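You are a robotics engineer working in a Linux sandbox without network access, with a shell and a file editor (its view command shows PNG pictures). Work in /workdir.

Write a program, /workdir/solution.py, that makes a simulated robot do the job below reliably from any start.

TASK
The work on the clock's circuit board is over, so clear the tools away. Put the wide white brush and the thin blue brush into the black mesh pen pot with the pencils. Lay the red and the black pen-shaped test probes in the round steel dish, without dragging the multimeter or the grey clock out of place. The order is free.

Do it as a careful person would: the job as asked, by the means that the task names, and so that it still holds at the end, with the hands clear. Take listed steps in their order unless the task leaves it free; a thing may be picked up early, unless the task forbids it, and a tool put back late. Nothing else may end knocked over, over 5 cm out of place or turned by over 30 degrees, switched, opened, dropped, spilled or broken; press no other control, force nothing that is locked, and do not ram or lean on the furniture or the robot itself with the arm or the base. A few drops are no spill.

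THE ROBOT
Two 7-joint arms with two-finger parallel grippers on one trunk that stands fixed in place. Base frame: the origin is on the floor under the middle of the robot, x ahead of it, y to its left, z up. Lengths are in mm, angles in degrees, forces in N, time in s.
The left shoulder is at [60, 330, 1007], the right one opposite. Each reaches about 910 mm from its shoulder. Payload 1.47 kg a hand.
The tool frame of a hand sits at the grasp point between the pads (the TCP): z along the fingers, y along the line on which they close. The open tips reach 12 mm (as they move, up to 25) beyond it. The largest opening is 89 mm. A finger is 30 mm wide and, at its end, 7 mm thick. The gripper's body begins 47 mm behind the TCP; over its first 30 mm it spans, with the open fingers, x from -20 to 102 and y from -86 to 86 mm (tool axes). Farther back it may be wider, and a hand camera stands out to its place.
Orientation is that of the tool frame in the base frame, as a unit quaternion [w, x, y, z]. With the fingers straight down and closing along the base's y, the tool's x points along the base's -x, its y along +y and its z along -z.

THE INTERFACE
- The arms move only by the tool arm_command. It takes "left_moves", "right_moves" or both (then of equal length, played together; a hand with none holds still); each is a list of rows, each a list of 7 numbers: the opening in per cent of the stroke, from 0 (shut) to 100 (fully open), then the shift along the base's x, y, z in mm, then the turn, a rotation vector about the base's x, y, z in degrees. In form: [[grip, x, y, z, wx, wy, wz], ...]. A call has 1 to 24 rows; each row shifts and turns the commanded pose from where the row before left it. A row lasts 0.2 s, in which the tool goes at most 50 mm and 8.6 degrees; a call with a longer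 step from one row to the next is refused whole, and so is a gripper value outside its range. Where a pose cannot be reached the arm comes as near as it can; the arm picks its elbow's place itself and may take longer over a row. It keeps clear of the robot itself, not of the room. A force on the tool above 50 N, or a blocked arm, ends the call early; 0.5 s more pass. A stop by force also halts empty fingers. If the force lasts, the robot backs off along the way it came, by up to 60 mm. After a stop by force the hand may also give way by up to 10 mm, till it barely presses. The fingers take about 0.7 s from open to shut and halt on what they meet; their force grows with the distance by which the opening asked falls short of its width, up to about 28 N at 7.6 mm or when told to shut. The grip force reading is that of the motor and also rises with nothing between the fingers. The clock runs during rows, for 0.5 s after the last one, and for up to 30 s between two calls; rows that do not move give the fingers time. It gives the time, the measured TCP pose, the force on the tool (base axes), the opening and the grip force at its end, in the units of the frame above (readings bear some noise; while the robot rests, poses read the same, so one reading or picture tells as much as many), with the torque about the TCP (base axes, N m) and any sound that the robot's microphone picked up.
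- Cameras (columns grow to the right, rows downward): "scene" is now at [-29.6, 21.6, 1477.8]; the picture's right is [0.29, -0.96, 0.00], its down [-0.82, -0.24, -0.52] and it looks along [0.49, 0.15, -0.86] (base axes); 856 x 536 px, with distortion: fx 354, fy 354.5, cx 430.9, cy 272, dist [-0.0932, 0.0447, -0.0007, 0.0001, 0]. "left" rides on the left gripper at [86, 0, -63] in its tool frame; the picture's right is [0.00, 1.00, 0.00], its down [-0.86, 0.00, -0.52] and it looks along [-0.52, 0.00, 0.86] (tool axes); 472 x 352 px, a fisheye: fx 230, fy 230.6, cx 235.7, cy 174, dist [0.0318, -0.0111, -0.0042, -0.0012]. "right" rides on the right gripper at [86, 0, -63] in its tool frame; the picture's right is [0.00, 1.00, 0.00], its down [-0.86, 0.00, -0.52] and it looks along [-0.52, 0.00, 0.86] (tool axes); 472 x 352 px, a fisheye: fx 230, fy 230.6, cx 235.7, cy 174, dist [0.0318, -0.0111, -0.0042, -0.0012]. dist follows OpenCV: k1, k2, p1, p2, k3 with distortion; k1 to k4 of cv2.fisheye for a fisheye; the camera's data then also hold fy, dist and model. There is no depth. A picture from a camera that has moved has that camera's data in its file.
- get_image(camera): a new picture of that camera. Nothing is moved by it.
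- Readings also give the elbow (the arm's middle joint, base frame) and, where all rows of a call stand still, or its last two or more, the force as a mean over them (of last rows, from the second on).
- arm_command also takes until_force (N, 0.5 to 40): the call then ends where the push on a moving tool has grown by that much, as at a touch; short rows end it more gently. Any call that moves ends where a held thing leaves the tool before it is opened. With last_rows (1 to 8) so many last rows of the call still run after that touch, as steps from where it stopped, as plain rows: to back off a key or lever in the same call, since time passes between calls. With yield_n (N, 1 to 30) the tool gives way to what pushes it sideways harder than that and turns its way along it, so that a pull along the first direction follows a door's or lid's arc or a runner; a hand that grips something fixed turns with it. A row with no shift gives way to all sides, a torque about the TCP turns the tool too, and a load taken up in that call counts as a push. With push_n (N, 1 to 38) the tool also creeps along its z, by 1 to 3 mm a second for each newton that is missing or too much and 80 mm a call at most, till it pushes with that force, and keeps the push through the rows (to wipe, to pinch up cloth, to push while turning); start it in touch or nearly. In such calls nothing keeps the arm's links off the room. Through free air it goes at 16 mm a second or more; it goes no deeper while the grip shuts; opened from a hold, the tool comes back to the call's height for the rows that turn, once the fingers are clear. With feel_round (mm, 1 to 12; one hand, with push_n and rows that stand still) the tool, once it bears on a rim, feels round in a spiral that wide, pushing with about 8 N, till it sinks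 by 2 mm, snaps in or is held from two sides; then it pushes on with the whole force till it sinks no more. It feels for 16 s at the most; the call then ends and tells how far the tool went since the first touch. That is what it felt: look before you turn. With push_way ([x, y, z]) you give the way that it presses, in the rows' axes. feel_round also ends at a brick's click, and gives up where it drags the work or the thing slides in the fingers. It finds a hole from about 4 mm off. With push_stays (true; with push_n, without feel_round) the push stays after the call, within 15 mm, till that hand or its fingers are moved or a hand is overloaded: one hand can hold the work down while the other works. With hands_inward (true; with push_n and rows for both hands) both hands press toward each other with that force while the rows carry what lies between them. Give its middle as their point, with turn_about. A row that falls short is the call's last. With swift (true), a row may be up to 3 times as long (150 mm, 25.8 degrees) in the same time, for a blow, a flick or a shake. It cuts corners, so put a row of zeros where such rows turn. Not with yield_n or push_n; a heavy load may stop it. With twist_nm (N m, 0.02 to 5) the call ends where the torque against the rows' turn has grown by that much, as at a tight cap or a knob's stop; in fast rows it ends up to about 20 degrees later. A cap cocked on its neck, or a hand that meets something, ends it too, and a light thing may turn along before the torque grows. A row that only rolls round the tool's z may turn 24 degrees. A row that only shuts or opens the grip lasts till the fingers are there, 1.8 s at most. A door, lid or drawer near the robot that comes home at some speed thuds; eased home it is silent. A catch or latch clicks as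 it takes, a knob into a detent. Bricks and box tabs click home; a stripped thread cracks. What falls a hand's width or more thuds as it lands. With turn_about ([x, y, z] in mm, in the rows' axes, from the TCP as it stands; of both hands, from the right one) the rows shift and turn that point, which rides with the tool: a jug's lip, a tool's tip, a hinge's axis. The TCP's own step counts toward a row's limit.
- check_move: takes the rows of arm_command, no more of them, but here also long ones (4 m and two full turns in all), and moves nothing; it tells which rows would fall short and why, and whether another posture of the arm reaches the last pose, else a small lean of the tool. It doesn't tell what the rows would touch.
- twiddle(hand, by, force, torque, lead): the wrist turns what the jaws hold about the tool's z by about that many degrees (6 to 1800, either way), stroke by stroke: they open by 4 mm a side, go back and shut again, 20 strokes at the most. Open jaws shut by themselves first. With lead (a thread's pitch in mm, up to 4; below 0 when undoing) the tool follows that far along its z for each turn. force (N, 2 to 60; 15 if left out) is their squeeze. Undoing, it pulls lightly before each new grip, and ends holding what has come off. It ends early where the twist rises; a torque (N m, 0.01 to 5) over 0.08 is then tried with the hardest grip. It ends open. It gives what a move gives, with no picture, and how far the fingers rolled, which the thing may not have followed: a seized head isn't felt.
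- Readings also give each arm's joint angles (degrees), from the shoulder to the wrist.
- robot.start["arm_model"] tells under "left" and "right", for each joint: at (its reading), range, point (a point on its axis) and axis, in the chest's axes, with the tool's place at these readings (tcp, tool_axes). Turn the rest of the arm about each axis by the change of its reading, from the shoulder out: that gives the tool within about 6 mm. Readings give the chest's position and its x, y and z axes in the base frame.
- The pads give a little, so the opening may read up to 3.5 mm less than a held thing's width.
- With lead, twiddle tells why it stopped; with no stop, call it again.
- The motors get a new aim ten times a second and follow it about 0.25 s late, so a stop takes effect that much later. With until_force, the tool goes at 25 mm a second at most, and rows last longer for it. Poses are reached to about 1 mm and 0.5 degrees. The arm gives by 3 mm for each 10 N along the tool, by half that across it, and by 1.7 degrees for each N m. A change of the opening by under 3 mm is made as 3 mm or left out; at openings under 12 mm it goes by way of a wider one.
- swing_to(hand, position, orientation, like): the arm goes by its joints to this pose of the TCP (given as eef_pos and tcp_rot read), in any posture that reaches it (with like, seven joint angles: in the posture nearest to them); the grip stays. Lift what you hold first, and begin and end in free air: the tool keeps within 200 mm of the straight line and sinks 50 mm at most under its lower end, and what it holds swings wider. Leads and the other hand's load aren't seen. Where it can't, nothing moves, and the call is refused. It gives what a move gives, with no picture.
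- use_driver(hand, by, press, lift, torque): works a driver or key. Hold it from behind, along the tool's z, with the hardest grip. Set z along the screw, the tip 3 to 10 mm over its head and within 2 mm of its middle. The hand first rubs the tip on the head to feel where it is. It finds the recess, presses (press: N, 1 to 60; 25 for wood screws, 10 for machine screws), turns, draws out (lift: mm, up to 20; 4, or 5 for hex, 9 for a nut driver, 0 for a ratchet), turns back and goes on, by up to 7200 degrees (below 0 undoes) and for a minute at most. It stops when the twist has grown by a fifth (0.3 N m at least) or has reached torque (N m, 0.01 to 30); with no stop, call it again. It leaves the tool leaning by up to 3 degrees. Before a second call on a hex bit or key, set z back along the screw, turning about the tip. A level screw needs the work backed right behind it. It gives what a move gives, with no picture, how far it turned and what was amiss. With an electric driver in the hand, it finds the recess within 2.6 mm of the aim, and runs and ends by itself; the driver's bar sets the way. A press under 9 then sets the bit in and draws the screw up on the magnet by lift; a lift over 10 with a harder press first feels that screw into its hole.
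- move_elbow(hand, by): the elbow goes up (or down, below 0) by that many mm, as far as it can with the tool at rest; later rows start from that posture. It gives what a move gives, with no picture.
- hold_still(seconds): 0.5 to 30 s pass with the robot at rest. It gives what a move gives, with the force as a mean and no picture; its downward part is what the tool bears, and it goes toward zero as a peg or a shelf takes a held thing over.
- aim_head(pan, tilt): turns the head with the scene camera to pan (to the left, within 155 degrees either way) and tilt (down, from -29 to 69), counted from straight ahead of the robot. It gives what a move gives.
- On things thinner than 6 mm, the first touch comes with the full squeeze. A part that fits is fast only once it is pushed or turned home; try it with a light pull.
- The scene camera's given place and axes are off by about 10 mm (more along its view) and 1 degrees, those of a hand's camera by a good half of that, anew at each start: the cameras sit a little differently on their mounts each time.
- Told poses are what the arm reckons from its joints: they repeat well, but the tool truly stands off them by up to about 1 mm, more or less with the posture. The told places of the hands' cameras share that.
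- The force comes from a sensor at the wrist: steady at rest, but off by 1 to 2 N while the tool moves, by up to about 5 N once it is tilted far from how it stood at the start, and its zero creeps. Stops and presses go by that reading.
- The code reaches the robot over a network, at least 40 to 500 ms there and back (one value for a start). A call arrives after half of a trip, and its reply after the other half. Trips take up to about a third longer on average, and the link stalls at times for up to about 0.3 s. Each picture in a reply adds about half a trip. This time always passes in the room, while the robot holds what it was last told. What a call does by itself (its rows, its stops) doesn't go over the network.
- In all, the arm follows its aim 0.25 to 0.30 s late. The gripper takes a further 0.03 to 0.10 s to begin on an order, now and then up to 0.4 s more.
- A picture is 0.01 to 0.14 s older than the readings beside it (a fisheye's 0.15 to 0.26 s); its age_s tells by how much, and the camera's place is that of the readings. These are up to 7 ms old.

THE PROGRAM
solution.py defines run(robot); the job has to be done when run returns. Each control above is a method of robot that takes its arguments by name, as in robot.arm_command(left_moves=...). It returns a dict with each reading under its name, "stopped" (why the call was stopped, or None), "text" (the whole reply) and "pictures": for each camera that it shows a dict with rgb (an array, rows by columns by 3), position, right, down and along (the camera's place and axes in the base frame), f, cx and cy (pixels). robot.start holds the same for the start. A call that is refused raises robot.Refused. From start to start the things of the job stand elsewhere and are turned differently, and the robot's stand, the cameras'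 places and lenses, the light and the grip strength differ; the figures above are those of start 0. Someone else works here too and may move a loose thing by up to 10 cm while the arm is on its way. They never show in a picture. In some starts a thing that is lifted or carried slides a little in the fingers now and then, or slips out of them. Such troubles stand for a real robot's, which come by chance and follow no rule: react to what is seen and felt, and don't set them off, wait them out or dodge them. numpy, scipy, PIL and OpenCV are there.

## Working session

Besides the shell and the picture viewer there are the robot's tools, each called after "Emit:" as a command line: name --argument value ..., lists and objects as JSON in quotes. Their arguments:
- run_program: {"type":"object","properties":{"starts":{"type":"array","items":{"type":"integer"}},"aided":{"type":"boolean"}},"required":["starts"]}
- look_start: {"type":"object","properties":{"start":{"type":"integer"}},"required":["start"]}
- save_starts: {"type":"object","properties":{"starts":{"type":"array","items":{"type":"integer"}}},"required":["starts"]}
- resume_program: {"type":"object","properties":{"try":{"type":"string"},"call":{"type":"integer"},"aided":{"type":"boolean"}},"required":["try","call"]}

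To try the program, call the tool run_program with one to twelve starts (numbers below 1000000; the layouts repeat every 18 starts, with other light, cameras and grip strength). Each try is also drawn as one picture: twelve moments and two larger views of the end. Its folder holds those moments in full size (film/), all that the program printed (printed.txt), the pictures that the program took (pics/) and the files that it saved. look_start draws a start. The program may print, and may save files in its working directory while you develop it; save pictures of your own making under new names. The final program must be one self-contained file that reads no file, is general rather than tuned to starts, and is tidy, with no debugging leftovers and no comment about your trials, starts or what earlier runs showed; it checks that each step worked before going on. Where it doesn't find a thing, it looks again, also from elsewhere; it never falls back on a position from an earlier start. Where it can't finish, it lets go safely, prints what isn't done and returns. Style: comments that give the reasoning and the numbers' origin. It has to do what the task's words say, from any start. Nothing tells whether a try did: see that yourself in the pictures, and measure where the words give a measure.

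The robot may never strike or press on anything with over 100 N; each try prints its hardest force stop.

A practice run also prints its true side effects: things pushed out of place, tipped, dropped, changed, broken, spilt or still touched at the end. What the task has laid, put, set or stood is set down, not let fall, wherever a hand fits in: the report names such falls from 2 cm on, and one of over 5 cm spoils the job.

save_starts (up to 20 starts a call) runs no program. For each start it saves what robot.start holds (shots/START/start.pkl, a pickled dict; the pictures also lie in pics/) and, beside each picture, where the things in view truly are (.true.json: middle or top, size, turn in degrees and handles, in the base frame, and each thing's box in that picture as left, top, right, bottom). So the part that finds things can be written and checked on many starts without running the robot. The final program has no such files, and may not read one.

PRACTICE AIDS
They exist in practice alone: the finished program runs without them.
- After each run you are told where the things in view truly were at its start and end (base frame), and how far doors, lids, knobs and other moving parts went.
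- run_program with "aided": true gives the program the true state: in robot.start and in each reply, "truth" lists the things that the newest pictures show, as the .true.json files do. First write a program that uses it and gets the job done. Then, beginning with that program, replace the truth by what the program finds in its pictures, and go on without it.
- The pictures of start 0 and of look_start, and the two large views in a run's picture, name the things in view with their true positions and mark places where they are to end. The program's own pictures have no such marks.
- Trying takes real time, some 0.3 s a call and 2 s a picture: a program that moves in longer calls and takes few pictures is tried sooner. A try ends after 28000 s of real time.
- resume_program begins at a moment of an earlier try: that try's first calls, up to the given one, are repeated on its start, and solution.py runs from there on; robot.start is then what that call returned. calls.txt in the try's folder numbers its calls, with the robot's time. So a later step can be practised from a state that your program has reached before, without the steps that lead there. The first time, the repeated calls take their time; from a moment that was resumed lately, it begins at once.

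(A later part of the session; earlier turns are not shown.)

```bash
cd /workdir; ls; ls runs | tail -20; wc -l src/*.py
```

```text
build.py
dev
mont.py
pics
runs
shots
show.py
solution.py
src
start0
tab.py
v
020_start47
020_start50
020_start58
020_start59
021_start58
022_start58
023_start59
024_start58
025_start58
026_start47
027_start50
028_start48
029_start54
029_start56
029_start63
029_start64
029_start65
029_start66
029_start76
029_start77
  156 src/a_head.py
  206 src/b_view.py
  253 src/c_find.py
  191 src/d_arm.py
  115 src/e_desk.py
  269 src/f_plan.py
  503 src/g_job.py
 1693 total
```

```bash
cd /workdir; cat src/a_head.py src/g_job.py
```

```text
"""Clear the tools away: both brushes into the pen pot, both test probes into the steel dish.

The hand cameras survey the desk and calibrate themselves on the pattern of its mat. Each tool is
then found, gripped, checked in the hand, set down by touch and looked at again; whatever is not
where it belongs afterwards is taken up anew. Lengths are in mm, angles in degrees, forces in N.
"""
from dataclasses import dataclass
from functools import lru_cache
from itertools import combinations, product

import cv2
import numpy as np
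from scipy.ndimage import distance_transform_edt, map_coordinates
from scipy.optimize import least_squares
from scipy.spatial.transform import Rotation

UP = np.array([0.0, 0.0, 1.0])
CAMERA_AT = np.array([86.0, 0.0, -63.0])    # in the tool frame, from the robot's description

# The two containers, measured in the pictures; heights count from the mat.
POT_RADIUS, POT_HEIGHT, POT_FLOOR = 40.0, 96.0, 4.0
DISH_RADIUS, DISH_HEIGHT, DISH_FLOOR_RADIUS, DISH_FLOOR = 75.5, 41.0, 56.0, 14.0
MAT_WIDTH = 900.0
CLUTTER_HEIGHT = 44.0                       # clock, mouse, meter and keyboard are all lower


@dataclass(frozen=True)
class Shape:
    """A long thin thing. Places along it count from its middle toward its tip or bristles."""
    name: str
    half_length: float
    half_width: float
    half_height: float
    parts: tuple        # (from, to, half width, colour), the main part first
    gaps: tuple         # (from, to, colour): that colour must have ended here
    least: float        # the score from which it counts as seen
    telling: tuple = ()     # the parts without which something else may pass for it


# Sizes as measured in the pictures.
RED_PROBE = Shape("red probe", 56, 6.5, 5.5,
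                  ((-44, 22, 4.7, "red"), (-58, -46, 3, "red"), (24, 37, 3.2, "red"), (-72, -62, 1.5, "red"),
                   (40, 55, 0.7, "glint")), ((41, 58, "red"),), 0.35)
BLACK_PROBE = Shape("black probe", 56, 6.5, 5.5,
                    ((-44, 22, 4.5, "black"), (-58, -46, 2.8, "black"), (24, 38, 3, "black"), (40, 55, 1, "black"),
                     (40, 55, 0.7, "glint")), ((58, 70, "black"), (-58, -44, "glint")), 0.36)
BLUE_BRUSH = Shape("blue brush", 84, 3.5, 3, ((-83, 45, 2.6, "blue"), (73, 83, 2.5, "yellow")),
                   ((-100, -86, "blue"), (48, 62, "blue")), 0.4)
WHITE_BRUSH = Shape("white brush", 89, 13.5, 4,
                    ((-63, -15, 9, "white"), (-15, 20, 7, "white"), (20, 32, 12, "white"),
                     (-85, -66, 7, "yellow"), (57, 88, 13, "yellow")),
                    ((-101, -90, "yellow"), (-63, -52, "yellow"), (91, 101, "yellow")), 0.42, (4,))
PENCILS = (Shape("yellow pencil", 76, 4, 4, ((-70, 70, 3.5, "yellow"),), (), 0.2),
           Shape("green pencil", 76, 4, 4, ((-70, 60, 3.5, "green"),), (), 0.2))


@dataclass
class Stick:
    """Where such a thing is: its middle and the unit vector toward its tip."""
    shape: Shape
    centre: np.ndarray
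    axis: np.ndarray
    score: float = 0.0

    def at(self, along):
        return self.centre + np.multiply.outer(along, self.axis)

    def line(self, step=4.0):
        half = self.shape.half_length
        return self.at(np.linspace(-half, half, int(2 * half / step) + 1))

    def distance(self, points):
        half = self.shape.half_length
        return norm(points - self.at(np.clip((points - self.centre) @ self.axis, -half, half)))

    def apart(self, other):
        """How far the ends of the two lie from each other, at the worse end."""
        return norm(self.line()[[0, -1]] - other.line()[[0, -1]]).max()


def norm(v):
    return np.linalg.norm(v, axis=-1)


def unit(v):
    return v / (norm(v)[..., None] + 1e-9)


def heading(degrees):
    a = np.radians(degrees)
    return np.stack([np.cos(a), np.sin(a), np.zeros_like(a)], -1)


def turn(axis, degrees):
    return Rotation.from_rotvec(np.multiply.outer(degrees, axis), degrees=True).as_matrix()


def angle_between(a, b):
    """The angle of the turn from one orientation to the other."""
    return np.degrees(np.arccos(np.clip(((a * b).sum((-2, -1)) - 1) / 2, -1, 1)))


def frame(z, x):
    """The orientation with this z axis whose x axis is nearest to the given one."""
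    z = unit(z)
    y = unit(np.cross(z, x))
    return np.stack([np.cross(y, z), y, z], -1)


def grid(xs, ys, z):
    return np.stack(np.broadcast_arrays(xs[:, None], ys[None, :], z), -1).astype(float)


def ramp(value, low, high):
    return np.clip((value - low) / (high - low), 0, 1)


def blur(image, sigma):
    return cv2.GaussianBlur(image, (0, 0), sigma)


def mean_seen(values, axis, unseen=0.0):
    """The mean over what is in view (not NaN), or the given value where nothing is."""
    count = np.isfinite(values).sum(axis)
    return np.where(count > 0, np.nansum(values, axis) / np.maximum(count, 1), unseen)


def tip_reach(gap):
    """How far the finger tips stand out beyond the TCP; measured by touching the desk."""
    return float(np.interp(gap, [0, 12, 25, 40, 60, 89], [24.3, 24.8, 25, 24, 21, 12]))


def hand_boxes(gap):
    """The hand as boxes (low corner, high corner) in the tool frame, from side views of it."""
    half, tip = gap / 2, tip_reach(gap)
    finger = [(half, half + 8, tip - 10, tip), (half, half + 13, tip - 43, tip - 10),
              (half, half + 26, tip - 52, tip - 43), (half, half + 39, tip - 61, tip - 52),
              (0, min(half + 52, 88), -58, tip - 61)]
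    boxes = [((-15, min(s * a, s * b), low), (15, max(s * a, s * b), high))
             for a, b, low, high in finger for s in (1, -1)]
    boxes += [((-22, -55, -78), (38, 55, -47)), ((-42, -55, -250), (42, 55, -78)),
              ((38, -18, -104), (110, 18, -50))]
    return np.array(boxes, float)


@lru_cache(maxsize=None)
def hand_points(gap):
    """Points all over the hand's surface, closer together on the fingers."""
    points = []
    for low, high in hand_boxes(gap):
        counts = np.ceil((high - low) / (5 if high[2] > -40 else 12)).astype(int) + 1
        box = np.array(list(product(*map(np.linspace, low, high, counts))))
        points.append(box[((box == low) | (box == high)).any(1)])
    return np.vstack(points)


# ---------------------------------------------------------------------------------- the job

# The first look over the desk: (camera's place, heading, tilt of the hand). The hand turns a lot
# between the views, which is what lets the camera's mount be told from the mat's height.
SURVEY = {"right": [((500, -60, 1090), -40, 10), ((600, -110, 1070), -100, 28), ((720, -130, 1070), -170, 31),
                    ((660, 40, 1040), -150, 22), ((540, -70, 1070), -200, 20), ((580, -300, 1060), -270, -4)],
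          "left": [((510, 330, 1080), 40, 10), ((620, 460, 1030), 110, 25), ((760, 480, 1020), 190, 31),
                   ((700, 280, 1020), 170, 25), ((560, 260, 1030), 100, 20), ((620, 540, 1040), 265, -4)]}
SURVEYED = {"right": (-350, 250), "left": (50, 680)}
REST = {"right": ((450, -340, 1150), -180, 10), "left": ((450, 400, 1150), 180, 10)}
ROUGH_FLOOR = 750.0     # a desk's usual height; the calibration starts from it


class Job:
    def __init__(self, robot):
        self.arms = {side: Arm(robot, side) for side in ("right", "left")}
        self.desk = Desk(ROUGH_FLOOR)
        self.planners = {side: Planner(arm, self.other(arm), self.desk) for side, arm in self.arms.items()}
        self.recent = None      # (spot, views) of the last look round, till something is handled
        self.origin = None      # where the tool in the hand lay, as a goal for putting it back
        self.watching = False   # whether the idle hand's camera is on the pot
        self.done = set()       # the tools that have been seen in their places

    def other(self, arm):
        return self.arms["left" if arm.side == "right" else "right"]

    # ------------------------------------------------------------------ moving

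    def posture(self, arm, camera, bearing, tilt):
        tool = turn(UP, bearing) @ turn(np.array([0, 1.0, 0]), tilt) @ np.diag([-1.0, 1, -1])
        return arm.chain.inverse((camera - tool @ CAMERA_AT)[None], tool[None])[0][0]

    def go(self, arm, joints):
        """Take the empty hand to a posture."""
        if np.abs(joints - arm.joints).max() < 2:
            return
        way = self.planners[arm.side].route(arm.joints, joints, arm.gap)
        if way is None:
            arm.withdraw(60)
            way = self.planners[arm.side].route(arm.joints, joints, arm.gap)
        if way is None:
            raise Setback(f"no clear way for the {arm.side} arm")
        arched = np.abs(way - np.linspace(way[0], way[-1], len(way))).max() > 1
        stops = sorted({len(way) // 5, len(way) * 4 // 5, len(way) - 1}) if arched else [len(way) - 1]
        for last, stop in zip([0] + stops, stops):
            if stop > last and not arm.swing(way[stop]):
                arm.follow(list(zip(*arm.chain.forward(way[last + 1:stop + 1])[:2])), 40, 8)

    def carry(self, arm, way):
        """Take the hand with its load gently along a way."""
        poses = list(zip(*arm.chain.forward(way[1:])[:2]))
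        if arm.can_follow(poses):
            arm.follow(poses, 30, 6)
        elif not all(arm.swing(joints) for joints in way[::-5][::-1]):
            raise Setback("the robot refused the way")

    def rest(self, arm):
        self.go(arm, self.posture(arm, *REST[arm.side]))

    def take_turn(self, arm):
        """Only one arm works at a time."""
        self.rest(self.other(arm))
        return self.planners[arm.side]

    # ------------------------------------------------------------------ looking

    def learn_colours(self, arm, views, floor):
        arm.palette = Palette(views, grid(np.arange(490, 800, 3), np.arange(-260, 580, 3), floor).reshape(-1, 3))
        for view in views:
            view.classify(arm.palette)

    def calibrate_camera(self, arm):
        """Look over the arm's half of the desk, twice if need be; returns the views and the mat's height."""
        views, cells = [], (np.arange(380.0, 920), np.arange(*SURVEYED[arm.side], 1.0))
        arm.jaws(89)
        for offset in ((0, 0, 0), (-35, 20, 15)):
            for camera, bearing, tilt in SURVEY[arm.side]:
                if arm.swing(self.posture(arm, np.add(camera, offset), bearing, tilt)):
                    views.append(arm.look())
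            self.learn_colours(arm, views, ROUGH_FLOOR)
            arm.mount, floor, error = calibrate(views, *cells, ROUGH_FLOOR)
            if error < 1.2:
                break
        arm.swing(self.posture(arm, *REST[arm.side]))
        if error > 3:
            raise Setback(f"the {arm.side} camera's views of the desk do not agree")
        self.learn_colours(arm, views, floor)
        return views, floor

    def survey(self):
        """Calibrate both cameras, map the desk and note where everything is."""
        desk, views, floors = self.desk, {}, {}
        for side, arm in self.arms.items():
            views[side], floors[side] = self.calibrate_camera(arm)
        if abs(floors["left"] - floors["right"]) > 6:
            raise Setback("the two cameras do not agree on the desk's height")
        desk.floor = (floors["left"] + floors["right"]) / 2
        for side, ys in (("right", desk.ys[desk.ys < 170]), ("left", desk.ys[desk.ys >= 170])):
            desk.map_clutter(views[side], desk.xs, ys)
        desk.find_edges()
        for shape, handling in HANDLING.items():
            low, high = SURVEYED[handling.side]
            middle = np.array([desk.front + 200, (low + high) / 2])
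            self.find_home(handling.home, views[handling.side], middle, 300)
            self.find_stick(shape, views[handling.side], middle, 300)

    def find_home(self, home, views, spot, reach):
        """Look for the pot or the dish within reach of a spot; tells whether it is there."""
        desk = self.desk
        score, place = (find_pot if home == "pot" else find_dish)(views, desk.floor, *desk.window(spot, reach, 6))
        if score < (0.25 if home == "pot" else 0.35):
            return False
        setattr(desk, home, place)
        desk.field = None
        if home == "dish":
            for view in views:
                view.mark_dish(place)
        elif len(views) > 1:
            for pencil in PENCILS:
                stick = find_standing(pencil, views, place)
                if stick.score > pencil.least:
                    desk.sticks[pencil] = stick
        return True

    def find_stick(self, shape, views, spot, reach, last=None):
        """Look for a tool within reach of a spot, in and on its container, and where it last was."""
        desk, home = self.desk, HANDLING[shape].home
        found = [find_lying(shape, views, desk.mat, desk.bears, *desk.window(spot, reach))]
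        if home == "pot" and desk.pot is not None:
            raised = find_raised(shape, views, desk.mat, desk.pot)
            touching = norm(raised.line()[:, :2] - desk.pot[:2]).min() < POT_RADIUS + 15
            found += [find_standing(shape, views, desk.pot)] + [raised] * int(touching)
        if home == "dish" and desk.dish is not None:
            inside = [find_lying(shape, views, desk.bowl, desk.bears, *desk.window(desk.dish, DISH_FLOOR_RADIUS))]
            if last and desk.over_dish(last.centre):
                inside.append(find_rolled(last, views, desk.bowl, desk.bears))
            found = ([stick for stick in found if not desk.over_dish(stick.centre)]
                     + [stick for stick in inside if desk.over_dish(stick.centre)])
        # Mesh and pencils hide much of what is in the pot, and steel gives less contrast than the mat.
        found = [stick for stick in found if stick.score > shape.least * (0.6 if self.is_home(stick) else 1)]
        if not found:
            return None

        def likelihood(stick):
            strayed = ramp(norm(stick.centre - last.centre), 110, 250) if last else 0
            return stick.score * (1.25 if self.is_home(stick) else 1) * (1 - 0.3 * strayed)
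        desk.sticks[shape] = max(found, key=likelihood)
        return desk.sticks[shape]

    def look_round(self, spot):
        """Three views of a spot from different sides. The containers near it are found anew."""
        if self.recent and norm(self.recent[0] - spot[:2]) < 60:
            return self.recent[1]
        desk, arm = self.desk, self.arms["left" if spot[1] > self.desk.right + 480 else "right"]
        planner, views = self.take_turn(arm), []
        target = np.r_[spot[:2], desk.floor + 25]
        inward = unit((arm.chain.points[0] - target) * [1, 1, 0])
        for bearing in (105, 0, -105):
            places = [target + turn(UP, bearing) @ inward * radius + inward * pull + UP * height
                      for radius, pull, height in ((110, 0, 250), (120, 0, 300), (110, 60, 270), (120, 40, 350), (70, 120, 320))]
            joints = planner.viewpoint(target, places)
            if joints is not None:
                self.go(arm, joints)
                if arm.gap < 80:
< truncated lines 321-386 >
...ick sits between the pads, where it can only have swivelled and slid."""
        stick, pads = arm.held_stick(), arm.position + 18 * arm.tool[:, 2]
        shape, directions = stick.shape, [0.4 * arm.tool[:, 1], np.cross(arm.tool[:, 1], stick.axis)]
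        angle, slide = np.array(list(product(np.arange(-45.0, 46, 3), np.arange(-30.0, 31, 6)))).T
        swivel = turn(arm.tool[:, 1], angle)
        axes = swivel @ stick.axis
        guess = best_of(shape, views, pads + swivel @ (stick.centre - pads) + slide[:, None] * axes, axes, 1)[0]
        seen = refine(guess, views, directions, 3, slide=False)
        # Along its line the sum of what is seen counts: the mean would gain by hiding the handle's
        # faint end. A slide has to better that sum by 4 % for each centimetre.
        slide = np.arange(-40.0, 41, 2)
        centres = seen.at((pads - seen.centre) @ seen.axis + (stick.centre - pads) @ stick.axis + slide)
        scores, cover = stick_scores(shape, views, centres, np.tile(seen.axis, (len(slide), 1)))
        best = np.argmax(scores * np.maximum(cover, 0.5 * len(views)) * (1 - 0.004 * np.abs(slide)))
        if scores[best] > 0.4 * shape.least:
            arm.hold(Stick(shape, centres[best], seen.axis))

    # ------------------------------------------------------------------ handling

    def goals(self, planner, stick, home):
        if home == "mat":
            return planner.on_mat(stick)
        if home == "back":
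            return [self.origin] + planner.on_mat(stick)
        return planner.in_pot(stick.shape) if home == "pot" else planner.in_dish(stick)

    def choose_grip(self, planner, stick, home, span, shunned):
        """The grip that is best together with the placing that it allows, or None."""
        goals, grips = self.goals(planner, stick, home), []
        # A narrow opening has to be aimed better, so it is only taken where a wide one has no room.
        for spare, cost in ((SPARE, 0), (SPARE / 2, 25)):
            if not grips or grips[0].cost > cost:
                grips += planner.grips(stick, span, HANDLING[stick.shape].width + spare, cost)
                grips = sorted((grip for grip in grips if all(norm(grip.position - p) > 7 for p in shunned)),
                               key=lambda grip: grip.cost)
        best = None, np.inf
        # The hand can face either way along the stick, which leads to quite different placings.
        for facing in (1, -1):
            for grip in [grip for grip in grips if facing * grip.tool[:, 0] @ stick.axis > 0][:2] if goals else []:
                plan = planner.placing(in_tool(stick, grip.position, grip.tool), goals, grip.above, grip.gap)
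                if plan and grip.cost + plan[0].cost < best[1]:
                    best = grip, grip.cost + plan[0].cost
        return best[0]

    def put_away(self, stick, shunned):
        """Take a tool to its container, or first to a better place on the mat if it lies awkwardly."""
        shape, handling = stick.shape, HANDLING[stick.shape]
        if getattr(self.desk, handling.home) is None:
            self.locate_home(handling.home)
            return
        arm, home = self.arms[handling.side], handling.home
        grip = self.choose_grip(self.take_turn(arm), stick, home, handling.span, shunned)
        cost = grip.cost if grip else np.inf
        if cost > 160:
            span = (-0.7 * shape.half_length, 0, handling.span[2])
            for helper in (arm, self.other(arm)):
                aside = self.choose_grip(self.take_turn(helper), stick, "mat", span, shunned)
                if aside and aside.cost + 130 < cost:
                    arm, home, grip = helper, "mat", aside
                    break
        if grip is None:
            shunned.clear()
            raise Setback(f"no way to take the {shape.name}")
        self.take_turn(arm)
        self.recent = None
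        self.pick_up(arm, stick, grip, shunned)
        self.put_down(arm, home)

    def pick_up(self, arm, stick, grip, shunned):
        """Go down round the tool, close the fingers and lift it."""
        shape, handling, desk = stick.shape, HANDLING[stick.shape], self.desk
        relative = frame(stick.axis, UP).T
        offset, tool = relative @ (grip.position - stick.centre), relative @ grip.tool
        arm.jaws(grip.gap)
        self.go(arm, grip.above)
        # Look on the way down, twice: the thing may have been moved since it was found.
        for height in (20, 6):
            stick = self.see_again(arm, stick)
            position = stick.centre + frame(stick.axis, UP) @ offset
            position[2] = grip.position[2]
            arm.follow([(np.r_[position[:2], arm.position[2]], frame(stick.axis, UP) @ tool)])
            if arm.feel(position + UP * height, 3, 5):
                shunned.append(grip.position)
                raise Setback(f"something is in the way to the {shape.name}")
        # Thin things are only held if the tips reach the ground, so that is felt for.
        low = stick.at((position - stick.centre) @ stick.axis)[2] - desk.ground(position) < 14
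        if arm.feel(position - UP * (6 if low else 0), 2, 2):
            if arm.position[2] > position[2] + 6:
                shunned.append(grip.position)
                raise Setback(f"something is in the way to the {shape.name}")
            stick.centre[2] += min(0.0, arm.position[2] - position[2])
            if low and handling.home == "dish" and not desk.over_dish(stick.centre):
                self.comb(arm, stick)
            if low:
                arm.press()
        arm.jaws(0)
        if not EMPTY < arm.gap < handling.width + 6:
            arm.jaws(grip.gap)
            shunned.append(grip.position)
            raise Setback(f"the fingers missed the {shape.name}")
        overhang = 0.2 * shortfall(stick.centre[0] - desk.front, 45)
        self.origin = stick.centre, stick.axis, arm.tool[:, 2], grip.approach, overhang
        arm.hold(stick)
        # The pads centre the stick and line it up.
        arm.held.centre[1] = arm.held.axis[1] = 0
        arm.held.axis = unit(arm.held.axis)
        # A lead may be caught under the meter and would tow it. The leads run to the desk's front
        # edge, so once a probe is above the clutter, it goes toward that edge as it rises.
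        slack = np.clip(arm.position[0] - desk.front - 100, 0, 45) if handling.home == "dish" else 0
        lifts = [UP * CLUTTER_HEIGHT] + [grip.approach - [slack, 0, 0]] * (not desk.over_dish(stick.centre))
        arm.follow([(arm.position + lift, arm.tool) for lift in lifts], 15)

    def comb(self, arm, stick):
        """Run the open fingers along a probe and past its rear end, and come back.

        That pushes off a lead that lies across the probe. It would otherwise hook on the fingers
        and tow the meter, with too little force to be felt.
        """
        start = arm.position
        way = start + 3 * UP - np.outer(np.arange(0, (start - stick.at(-68.0)) @ stick.axis + 4, 4), stick.axis)
        way = way[:self.planners[arm.side].clear_steps(way, stick.shape)]
        if len(way) > 3 and arm.can_follow([(way[-1], arm.tool)]):
            arm.follow([(way[0], arm.tool)])
            arm.feel(way[-1], 3, 5)
            arm.follow([(way[0], arm.tool), (start, arm.tool)], 8)

    def see_again(self, arm, stick):
        """The stick as the hand that is over it sees it, which is best across its length."""
        view = arm.look()
        if self.desk.over_dish(stick.centre):
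            view.mark_dish(self.desk.dish)
        seen = refine(stick, [view], [unit(np.cross(UP, stick.axis))], 2.5)
        aligned = Stick(stick.shape, seen.at((stick.centre - seen.centre) @ seen.axis), seen.axis, stick.score)
        if (seen.score < max(0.3 * stick.score, 0.7 * stick.shape.least)
                or aligned.apart(stick) > 12 or aligned.apart(seen) > 22):
            raise Setback(f"the {stick.shape.name} is not where it was")
        return aligned

    def put_down(self, arm, home):
        """Bring what the hand holds above its place, look, lower it by touch, and let go."""
        shape, gap, shunned = arm.held.shape, arm.gap + SPARE, []
        try:
            for attempt in range(5):
                pose = self.hover(arm, home, gap, shunned)
                # A touch well above the place is a rim or a pencil. If it keeps coming, the tool has
                # turned in the fingers and one end is down already. In the dish, a probe may as well
                # rest on the other one and on the leads.
                if self.lower(arm, pose, home, max((10, 10, 18, 25, 35)[attempt], 18 * (home == "dish"))):
                    break
                shunned.append(pose.position)
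                arm.follow([(pose.position + pose.approach, pose.tool)], 15)
            else:
                raise Setback(f"the {shape.name} did not go into its place")
        finally:
            self.desk.sticks[shape] = arm.held_stick() if arm.held else Stick(shape, arm.position, UP)
        # A brush that leans on a pad can hook on it and be lifted out, or topple in behind it and
        # tow the pot. So the fingers open as far as there is room, and again once above the pencils.
        way_out = arm.position + np.outer(np.linspace(0, 48, 5), unit(pose.approach))
        for stage in (0, 2):
            gap = self.planners[arm.side].widest(way_out[stage:], shape, gap) if home == "pot" else gap
            arm.jaws(gap)
            arm.follow([(way_out[stage + 2], arm.tool)], 12)
        arm.withdraw(30)

    def hover(self, arm, home, gap, shunned):
        """Get above the place; each look from there may call for another pose. Returns the last."""
        planner, looked = self.planners[arm.side], False
        for look_again in (home in ("pot", "dish"),) * 2 + (False,):
            goals = self.goals(planner, arm.held_stick(), home)
            plan = goals and planner.placing(arm.held, goals, arm.joints, gap, shunned, stay=1.0 if looked else 0.0)
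            near = plan and (norm(plan[0].position + plan[0].approach - arm.position) < 40
                             and angle_between(plan[0].tool, arm.tool) < 25)
            if near:
                arm.follow([(plan[0].position + plan[0].approach, plan[0].tool)], 15)
            else:
                if looked:      # the watching arm may be in the way
                    self.rest(self.other(arm))
                    plan = goals and planner.placing(arm.held, goals, arm.joints, gap, shunned)
                if not plan:
                    raise Setback(f"no way to put the {arm.held.shape.name} in its place")
                self.carry(arm, plan[1])
            if (looked and near) or not look_again:
                return plan[0]
            self.look_before_placing(arm, home)
            looked = True

    def look_before_placing(self, arm, home):
        """Find the container once more, and see how the tool sits in the fingers."""
        desk, before = self.desk, getattr(self.desk, home)
        own = arm.look()
        views = self.watch(arm) if home == "pot" else []
        self.watching = bool(views)
        if (views or home == "dish") and not self.find_home(home, views or [own], before, 130):
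            raise Setback(f"the {home} is not where it was")
        for shape, stick in desk.sticks.items():
            if shape in HANDLING and HANDLING[shape].home == home and norm(stick.centre[:2] - before[:2]) < 60:
                stick.centre = stick.centre + getattr(desk, home) - before
        if views:
            self.see_in_hand(arm, views + [own])

    def lower(self, arm, pose, home, tolerance):
        """Go down till the tool rests; tells whether that happened where it should."""
        way_down = -unit(pose.approach)
        if not arm.can_follow([(pose.position, pose.tool)]):
            return False
        if not arm.feel(pose.position - 14 * way_down, 2, 4) and not arm.feel(pose.position + 15 * way_down, 1.5, 2):
            return False
        if (pose.position - arm.position) @ way_down > tolerance:
            return False
        if home == "pot" and self.watching:
            # The pot's floor feels just like the mat, so only a look tells that the pot is still there.
            before = self.desk.pot
            if self.find_home("pot", [self.other(arm).look()], before, 130) and norm(self.desk.pot - before) > 20:
                return False
        return True

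    def recover(self):
        """Get both hands empty and clear of the desk."""
        self.recent = None
        for arm in self.arms.values():
            if arm.held:
                try:
                    self.rest(self.other(arm))
                    self.put_down(arm, "back")
                except Setback as setback:
                    print(f"Setback: {setback}.")
            if arm.held:
                arm.feel(np.r_[arm.position[:2], self.desk.floor], 2, 4)
            if arm.grip == 0:       # the fingers may still have hold of a lead
                arm.jaws(arm.gap + SPARE)
            if arm.position[2] < self.desk.floor + 180:
                arm.withdraw(self.desk.floor + 180 - arm.position[2])

    def attempt(self, step, *arguments):
        """Do a step; if it fails, say why and get the hands free."""
        try:
            return step(*arguments)
        except Setback as setback:
            print(f"Setback: {setback}.")
        try:
            self.recover()
        except Setback as setback:
            print(f"Setback: {setback}.")

    def attend_to(self, shape, shunned):
        """Look where a tool is, and handle it unless it is in its place; tells whether it was seen."""
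        stick = self.locate(shape)
        if stick and self.is_home(stick):
            self.done.add(shape)
        elif stick:
            # Whatever shares its container may be disturbed, and is looked at again afterwards.
            self.done -= {other for other in HANDLING if HANDLING[other].home == HANDLING[shape].home}
            self.put_away(stick, shunned)
        return stick is not None

    def work(self):
        """Go on till every tool has been seen in its place, or has had its share of attempts."""
        self.survey()
        shunned, attempts = {shape: [] for shape in HANDLING}, dict.fromkeys(HANDLING, 9)
        while waiting := [shape for shape in HANDLING if shape not in self.done and attempts[shape] > 0]:
            shape = waiting[0]
            seen = self.attempt(self.attend_to, shape, shunned[shape])
            # A search of the whole mat that found nothing is made twice at the most.
            attempts[shape] -= 0 if shape in self.done else 5 if seen is False else 1


def run(robot):
    job = Job(robot)
    job.attempt(job.work)
    for arm in job.arms.values():
        job.attempt(job.rest, arm)
    for shape, handling in HANDLING.items():
        if shape not in job.done:
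            print(f"Not done: the {shape.name} is not in the {handling.home}.")
```

```bash
cd /workdir; sed -n 160,236p src/g_job.py; cat src/f_plan.py
```

```text
                      for radius, pull, height in ((110, 0, 250), (120, 0, 300), (110, 60, 270), (120, 40, 350), (70, 120, 320))]
            joints = planner.viewpoint(target, places)
            if joints is not None:
                self.go(arm, joints)
                if arm.gap < 80:
                    arm.jaws(89)
                views.append(arm.look())
        if len(views) < 2:
            raise Setback("no viewpoint within reach")
        for home in ("pot", "dish"):
            place = getattr(desk, home)
            if place is not None and norm(place[:2] - spot[:2]) < 220:
                self.find_home(home, views, place, 130)
        self.recent = spot[:2], views
        return views

    def search_spots(self, near):
        """The place where a thing was last seen, then all the mat, the nearest parts first."""
        desk = self.desk
        spots = [np.array([desk.front + 190, y]) for y in np.linspace(desk.right + 130, desk.left - 130, 4)]
        return spots if near is None else [near[:2]] + sorted(spots, key=lambda spot: norm(spot - near[:2]))

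    def locate(self, shape):
        """A fresh, close view of a tool, and of the clutter round it."""
        last = self.desk.sticks.pop(shape, None)
        for spot in self.search_spots(last and last.centre):
            views = self.look_round(spot)
            stick = self.find_stick(shape, views, spot, 250, last)
            if stick and norm(stick.centre[:2] - self.recent[0]) > 90:
                views = self.look_round(stick.centre)
                stick = self.find_stick(shape, views, stick.centre, 150, last)
            if stick:
                self.desk.map_clutter(views, *self.desk.window(stick.centre, 170), without=stick)
                return stick
        self.desk.sticks.pop(shape, None)
        return None

    def locate_home(self, home):
        for spot in self.search_spots(getattr(self.desk, home)):
            if self.find_home(home, self.look_round(spot), spot, 200):
                return
        raise Setback(f"the {home} was not found")

    def is_home(self, stick):
        desk, (foot, top) = self.desk, sorted(stick.line()[[0, -1]], key=lambda end: end[2])
        if HANDLING[stick.shape].home == "dish":
            return (desk.dish is not None and norm(stick.centre[:2] - desk.dish[:2]) < 42
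                    and foot[2] < desk.floor + DISH_HEIGHT)
        if desk.pot is None or top[2] < desk.floor + POT_HEIGHT + 15:
            return False
        at_rim = foot + (top - foot) * (desk.floor + POT_HEIGHT - foot[2]) / (top[2] - foot[2])
        return foot[2] < desk.floor + 30 and max(norm(foot[:2] - desk.pot[:2]), norm(at_rim[:2] - desk.pot[:2])) < POT_RADIUS + 2

    def watch(self, arm):
        """Up to two views by the idle hand of the pot and of the brush that hangs above it."""
        watcher, pot = self.other(arm), self.desk.pot
        views, taken = [], []
        watcher.jaws(89)
        # A brush swivels about the line on which the fingers close, so that is the best line of sight.
        for bearing in sorted(np.arange(30.0, 181, 15), key=lambda bearing: -abs(heading(bearing) @ arm.tool[:, 1])):
            if len(views) < 2 and heading(bearing) @ arm.tool[:, 2] > -0.6 and all(abs(bearing - b) > 35 for b in taken):
                places = [pot + heading(bearing) * out + UP * height for out, height in ((240, 350), (280, 390), (210, 450))]
                joints = self.planners[watcher.side].viewpoint(pot + UP * 120, places)
                if joints is not None:
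                    self.go(watcher, joints)
                    views.append(watcher.look())
                    taken.append(bearing)
        return views

    def see_in_hand(self, arm, views):
        """Measure how the stick sits between the pads, where it can only have swivelled and slid."""
        stick, pads = arm.held_stick(), arm.position + 18 * arm.tool[:, 2]
        shape, directions = stick.shape, [0.4 * arm.tool[:, 1], np.cross(arm.tool[:, 1], stick.axis)]
        angle, slide = np.array(list(product(np.arange(-45.0, 46, 3), np.arange(-30.0, 31, 6)))).T
        swivel = turn(arm.tool[:, 1], angle)
        axes = swivel @ stick.axis
        guess = best_of(shape, views, pads + swivel @ (stick.centre - pads) + slide[:, None] * axes, axes, 1)[0]
# ---------------------------------------------------------------------------------- planning

@dataclass(frozen=True)
class Handling:
    """How a tool is gripped and where it belongs."""
    side: str           # the arm on its container's side
    home: str
    span: tuple         # where along it the fingers may go for putting it away: from, best, to
    width: float        # what the fingers then read


# A brush is held by its ferrule, so that the fingers end above the pot's rim when its handle
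# stands on the floor. A probe is held on the even part of its body, behind the collar.
HANDLING = {BLACK_PROBE: Handling("left", "dish", (-38, -8, 6), 8.5),
            RED_PROBE: Handling("left", "dish", (-38, -8, 6), 8.5),
            BLUE_BRUSH: Handling("right", "pot", (38, 54, 62), 6.0),
            WHITE_BRUSH: Handling("right", "pot", (40, 45, 50), 26.0)}
PAD_END = 23.2          # beyond the TCP; the pads end 2 mm short of the finger tips
HOVER = 85.0            # the height above a grip from which the hand looks and to which it lifts
SPARE = 13.0            # how much wider than a thing the fingers open round it


@dataclass
class Pose:
    """A planned pose of the tool, reached in a straight line from the posture that lies above it."""
    position: np.ndarray
    tool: np.ndarray
    above: np.ndarray
    approach: np.ndarray        # from the pose to that posture
    gap: float                  # the fingers' opening on that line
    cost: float


def shortfall(clearance, wanted):
    return np.maximum(wanted - clearance, 0) ** 2


class Planner:
    """Chooses postures and ways for one arm."""

    def __init__(self, arm, other, desk):
        self.arm, self.other, self.desk, self.chain = arm, other, desk, arm.chain

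    def hand(self, positions, tools, gap):
        return positions[..., None, :] + hand_points(round(gap)) @ tools.swapaxes(-1, -2)

    def body_clearance(self, joints):
        """Of the arm's links from the desk, the room and the other arm, per posture."""
        links = self.chain.links(joints)
        camera = self.other.position + self.other.tool @ CAMERA_AT
        others = np.vstack([self.other.chain.links(self.other.joints[None])[0], self.other.position, camera])
        position, tool = self.chain.forward(joints)[:2]
        mine = np.concatenate([links, position[:, None], (position + tool @ CAMERA_AT)[:, None]], 1)
        return np.min([(self.desk.room_distance(links) - 55).min(1),
                       (links[..., 2] - 55 - self.desk.floor - CLUTTER_HEIGHT).min(1) + 10,
                       (self.desk.things_distance(links[:, :-7]) - 55).min(1),
                       norm(mine[:, :, None] - others).min((1, 2)) - 130], 0)

    def free_clearance(self, joints, gap, held=None):
        """Of the arm, the hand and what it holds from everything, per posture."""
        positions, tools = self.chain.forward(joints)[:2]
        points = self.hand(positions, tools, gap)[:, ::3]
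        if held:
            points = np.concatenate([points, positions[:, None] + held.line(8) @ tools.swapaxes(1, 2)], 1)
        distance = np.min([self.desk.things_distance(points, held and held.shape), self.desk.room_distance(points),
                           points[..., 2] - self.desk.floor - CLUTTER_HEIGHT], 0)
        return np.minimum(distance.min(1), self.body_clearance(joints))

    def route(self, start, goal, gap, held=None):
        """The lowest way by the joints that is clear, as postures, or None.

        A straight line between the postures is arched by raising the shoulder. Near its ends the
        way need only be as clear as the ends are.
        """
        t = np.linspace(0, 1, max(4, int(np.abs(goal - start).max() / 4) + 2))
        for arch in (0, 4, 9, 16, 25):
            way = start + t[:, None] * (goal - start)
            way[:, 1] -= arch * np.sin(np.pi * t) ** 0.6
            check = np.unique(np.linspace(0, len(t) - 1, 17).astype(int))
            clearance = self.free_clearance(way[check], gap, held)
            wanted = np.minimum(22, np.minimum(clearance[0] - 3 + 70 * t, clearance[-1] - 3 + 70 * (1 - t)))
            if (clearance >= wanted[check]).all():
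                return way
        return None

    def travel(self, joints, start=None):
        start = self.arm.joints if start is None else start
        return np.abs(joints - start) @ [1, 1, 0.5, 0.5, 0.6, 0.6, 0.5]

    def viewpoint(self, target, places):
        """A posture whose camera looks at the target from one of the places, the earlier the better."""
        cases = list(product(range(len(places)), np.arange(0, 360, 20.0)))
        index, bearing = np.array([c[0] for c in cases]), np.array([c[1] for c in cases])
        cameras = np.array(places)[index]
        # The camera looks 31 degrees off the fingers; the target goes 9 degrees nearer to the
        # picture's upper edge, since the fingers fill its lower part.
        sight = unit(target - cameras)
        level = frame(sight, heading(10.0) + 0.3 * UP)
        tools = level @ turn(UP, bearing) @ turn(np.array([0, 1.0, 0]), 22.0)
        joints, sound = self.chain.inverse(cameras - tools @ CAMERA_AT, tools)
        cost = 60 * index + self.travel(joints) * 0.5 + 250 * (1 + tools[:, 2, 2]) + shortfall(self.chain.margin(joints), 15)
        for i in np.argsort(cost):
            if sound[i] and self.free_clearance(joints[i][None], 89)[0] > 25:
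                return joints[i]
        return None

    def clear_steps(self, positions, shape):
        """Through how many of the positions the hand gets, as it is turned and opened, close over the desk."""
        hand = self.hand(positions, self.arm.tool, self.arm.gap)
        # A lead that arches up is mapped as clutter too, but only as a thin one.
        clear = ((self.desk.things_distance(hand, shape).min(1) > 3) & (self.desk.clutter_distance(hand).min(1) > -6)
                 & (self.desk.room_distance(hand).min(1) > 3))
        return int(np.cumprod(clear).sum())

    def widest(self, positions, shape, gap):
        """How far the fingers can go on opening at all of the positions, 8 mm clear of other things."""
        for wider in np.arange(gap + 8, 89, 8):
            if self.desk.things_distance(self.hand(positions, self.arm.tool, wider), shape).min() < 8:
                break
            gap = wider
        return gap

    def reachable(self, positions, tools, approaches, rolls=(0,)):
        """(index, posture above, cost) of the poses for which the whole approach is within reach."""
        found = []
        for roll in rolls:
            low, low_sound = self.chain.inverse(positions, tools, roll=roll)
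            high, high_sound = self.chain.inverse(positions + approaches, tools, low)
            cost = 0.1 * (shortfall(np.minimum(self.chain.margin(low), self.chain.margin(high)), 18)
                          + shortfall(np.minimum(low[:, 3], high[:, 3]), 48) + shortfall(high[:, 5], 35))
            sound = low_sound & high_sound & (np.abs(high - low).max(1) < 60) & (low[:, 4] * roll >= 0)
            sound[sound] = np.minimum(self.body_clearance(low[sound]), self.body_clearance(high[sound])) > 0 if sound.any() else []
            found += [(i, high[i], cost[i]) for i in np.flatnonzero(sound)]
        return found

    def grips(self, stick, span, gap, least_cost):
        """Ways to take the stick from above."""
        shape, desk = stick.shape, self.desk
        cases = np.array(list(product(np.arange(span[0], span[2] + 1, 4.0 if span[2] - span[0] < 60 else 10.0),
                                      (1, -1), (0, 4, -4, 8, -8, 14, -14, 22, -22), (0, 4, -4, 8, -8, 14, -14))))
        along, side, pitch, roll = cases.T
        across = unit(np.cross(UP, stick.axis))
        downward = turn(stick.axis, roll) @ turn(across, pitch) @ np.cross(across, stick.axis)
        tools = frame(downward, side[:, None] * stick.axis)
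        # The stick goes 9 mm deep between the pads, or as deep as the ground lets the tips go.
        positions = stick.at(along) - downward * (tip_reach(gap) - 9)
        tips = positions[:, None] + np.array(list(product((-15, 15), (-gap / 2 - 7, gap / 2 + 7), [25]))) @ tools.swapaxes(1, 2)
        positions[:, 2] += np.maximum(0, desk.ground(stick.at(along)) - tips[..., 2].min(1))
        # The length of stick that lies well within the pads decides how firmly it is held.
        inside = (stick.at(along[:, None] + np.arange(-20, 21)) - positions[:, None]) @ tools
        bite = ((np.abs(inside[..., 0]) < 15) & (inside[..., 2] < PAD_END)).sum(1)
        # With a roll, one finger stays off the ground and may pass over what is as thin as the blue brush.
        thin = stick.at(along)[:, 2] - desk.ground(stick.at(along)) < 4.5
        cost = (least_cost + 0.02 * (along - span[1]) ** 2 + 0.04 * pitch ** 2 + np.where(thin, 10, 0.15) * roll ** 2
                + 0.25 * shortfall(bite, 24))
        # A lead that is gripped along with a probe may tow the meter: this is its length in the jaws' way.
        jaws = grid(np.arange(-17, 18, 2), np.arange(-gap / 2 - 7, gap / 2 + 8, 2), PAD_END).reshape(-1, 3)
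        cost += 2 * desk.cell(desk.leads, positions[:, None] + jaws @ tools.swapaxes(1, 2)).sum(1)
        grips, keep = [], np.flatnonzero(bite >= 6)
        for i, above, strain in self.reachable(positions[keep], tools[keep], np.tile(UP * HOVER, (len(keep), 1))):
            grips.append(Pose(positions[keep[i]], tools[keep[i]], above, UP * HOVER, gap, cost[keep[i]] + strain))
        for grip in grips:
            hand = self.hand(grip.position, grip.tool, gap)
            swept = hand + np.arange(0, 4)[:, None, None] * grip.approach / 3
            things = min(desk.things_distance(swept[:, ::2], shape).min(), desk.room_distance(hand[::4]).min())
            body = hand[hand_points(round(gap))[:, 2] < -40]
            clutter = min(desk.clutter_distance(hand).min(), (body[:, 2] - desk.floor).min() - 8)
            # The map also shows clutter where the mat is merely hidden, so that never rules a grip out.
            grip.cost += (4 * shortfall(things, 7) + 1000 * (things < 1) + shortfall(max(clutter, -2), 6)
                          + 80 * ramp(clutter, -2, -10))
        return [grip for grip in grips if grip.cost < 1000]

    def placing(self, held, goals, start, gap, shunned=(), stay=0.0):
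        """The best pose that brings the held stick to one of the goals, and the way there.

        A goal is (middle, axis, the way the fingers should point, approach, cost). With stay, each
        millimetre and degree that the hand has to go from its start costs that much.
        """
        desk = self.desk
        centres, axes, pointing, approaches, costs = [np.array(column) for column in zip(*goals)]
        tools = frame(axes, pointing) @ frame(held.axis, UP).T
        positions = centres - tools @ held.centre
        upright = abs(axes[0, 2]) > 0.7
        rolls = (90, -90) if upright else (0,)      # a level hand needs the forearm rolled, either way
        here, facing = self.chain.forward(start[None])[:2]
        costs = costs + stay * (norm(positions + approaches - here) + angle_between(tools, facing[0]))
        poses = [Pose(positions[i], tools[i], above, approaches[i], gap, costs[i] + strain + 0.1 * self.travel(above, start))
                 for i, above, strain in self.reachable(positions, tools, approaches, rolls)]
        best, routes = None, 0
        for pose in sorted(poses, key=lambda pose: pose.cost):
            if (best and pose.cost >= best[0].cost) or routes > 25:
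                break
            if any(norm(pose.position - place) < 8 for place in shunned):
                continue
            moves = [0 * UP, pose.approach / 6, pose.approach / 3]
            if upright:     # the open hand leaves a standing brush upward, then backward
                moves += [moves[-1] - 25 * pose.tool[:, 2], moves[-1] - 50 * pose.tool[:, 2]]
            hand = self.hand(pose.position + np.array(moves), pose.tool, gap)[:, ::2]
            clearance = min(desk.things_distance(hand, held.shape).min(), desk.room_distance(hand[:, ::2]).min(),
                            desk.clutter_distance(hand[0]).min() + 8, hand[..., 2].min() - desk.floor + 8 * (not upright))
            pose.cost += 0.6 * shortfall(clearance, 16 if upright else 6)
            if (clearance < 2 and upright) or (best and pose.cost >= best[0].cost):
                continue
            routes += 1
            way = self.route(start, pose.above, 25, held)
            if way is not None:
                best = pose, way
        return best

    def in_dish(self, stick):
        """Goals on the dish's floor, side by side, with the leads leaving toward the desk's front edge.

        The black lead often lies across the red probe and is taken along by it. To spare the meter,
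        the red probe gets the side next to it, and a probe that is over the dish is hardly turned.
        """
        goals, desk, shape = [], self.desk, stick.shape
        wanted = unit(stick.axis * [1, 1, 0]) if desk.over_dish(stick.centre) else heading(15.0)
        side = -14 if shape is RED_PROBE else 14
        for bearing, offset in product(np.arange(5, 360, 10.0), (-24, -14, 0, 14, 24)):
            # 8 degrees nose down, it rests on its tip and collar before its lead has to bend over the rim.
            axis, shift = unit(heading(bearing) - 0.14 * UP), offset * heading(bearing + 90)
            centre = desk.dish + shift + UP * (DISH_FLOOR + shape.half_height + 4)
            others = [other.distance(Stick(shape, centre, axis).line()).min() for other in desk.sticks.values()
                      if other.shape is not shape]
            cost = 60 * (1 - axis @ wanted) + 0.05 * (shift[1] - side) ** 2 + 0.5 * shortfall(min(others + [99]), 22)
            goals.append((centre, axis, -UP, UP * 60, cost))
        return goals

    def in_pot(self, shape):
        """Goals in the pot, handle down, in the room left by what stands there, leaning to the rim."""
        desk, radius = self.desk, shape.parts[0][2]
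        stands = []
        for bearing, foot_radius, swing in product(np.arange(0, 360, 15.0), (12, 17, 22), (0, -25, 25)):
            foot = desk.pot + foot_radius * heading(bearing) + UP * POT_FLOOR
            rim = desk.pot + (POT_RADIUS - radius - 8) * heading(bearing + swing) + UP * POT_HEIGHT
            axis = unit(rim - foot)
            line = foot + np.arange(0, 2 * shape.half_length, 4)[:, None] * axis
            others = [stick.distance(line).min() - other.parts[0][2] for other, stick in desk.sticks.items()
                      if other is not shape]
            cost = 0.4 * shortfall(min(others + [99]) - radius, 14) + 0.02 * (foot_radius - 17) ** 2
            stands.append((cost, bearing, foot + shape.half_length * axis, axis))
        chosen = []
        for stand in sorted(stands, key=lambda stand: stand[0]):
            if len(chosen) < 10 and all(norm(stand[2] - other[2]) > 7 for other in chosen):
                chosen.append(stand)
        # The approach starts with the foot above the pencils, which end 135 mm over the mat.
        # A hand that points to the right would hide the pot from the other hand's camera.
        return [(centre, axis, heading(bearing), axis * 145 / axis[2], cost + 0.02 * shortfall(bearing, 0))
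                for (cost, _, centre, axis), bearing in product(chosen, np.arange(-50, 131, 10.0))]

    def on_mat(self, stick):
        """Goals on bare mat close by, well within reach, where the hand has room all along the stick."""
        desk, shape = self.desk, stick.shape
        spots = grid(*desk.window(stick.centre, 260, 20), desk.floor + shape.half_height).reshape(-1, 3)
        spots = spots[norm(spots[:, :2] - self.chain.points[0, :2]) < 630]
        goals = []
        for bearing in np.arange(0, 360, 30.0):
            axis, across = heading(bearing), heading(bearing + 90)
            outline = (np.linspace(-1, 1, 25)[:, None, None] * (shape.half_length + 8) * axis
                       + np.linspace(-1, 1, 7)[:, None] * (shape.half_width + 20) * across).reshape(-1, 3)
            points = spots[:, None] + outline
            room, heights = desk.things_distance(points, shape).min(1), desk.cell(desk.heights, points)
            cost = (0.15 * norm(spots - stick.centre) + 15 * (1 - axis @ stick.axis) + 0.05 * shortfall(room, 65)
                    + 300 * (heights > 0).mean(1))
            bare = (heights.max(1) <= 12) & (room > 10) & (points[..., 0].min(1) > desk.front + 10)
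            goals += [(spots[i], axis, -UP, UP * 70, cost[i]) for i in np.flatnonzero(bare)]
        return sorted(goals, key=lambda goal: goal[-1])[:150]
```

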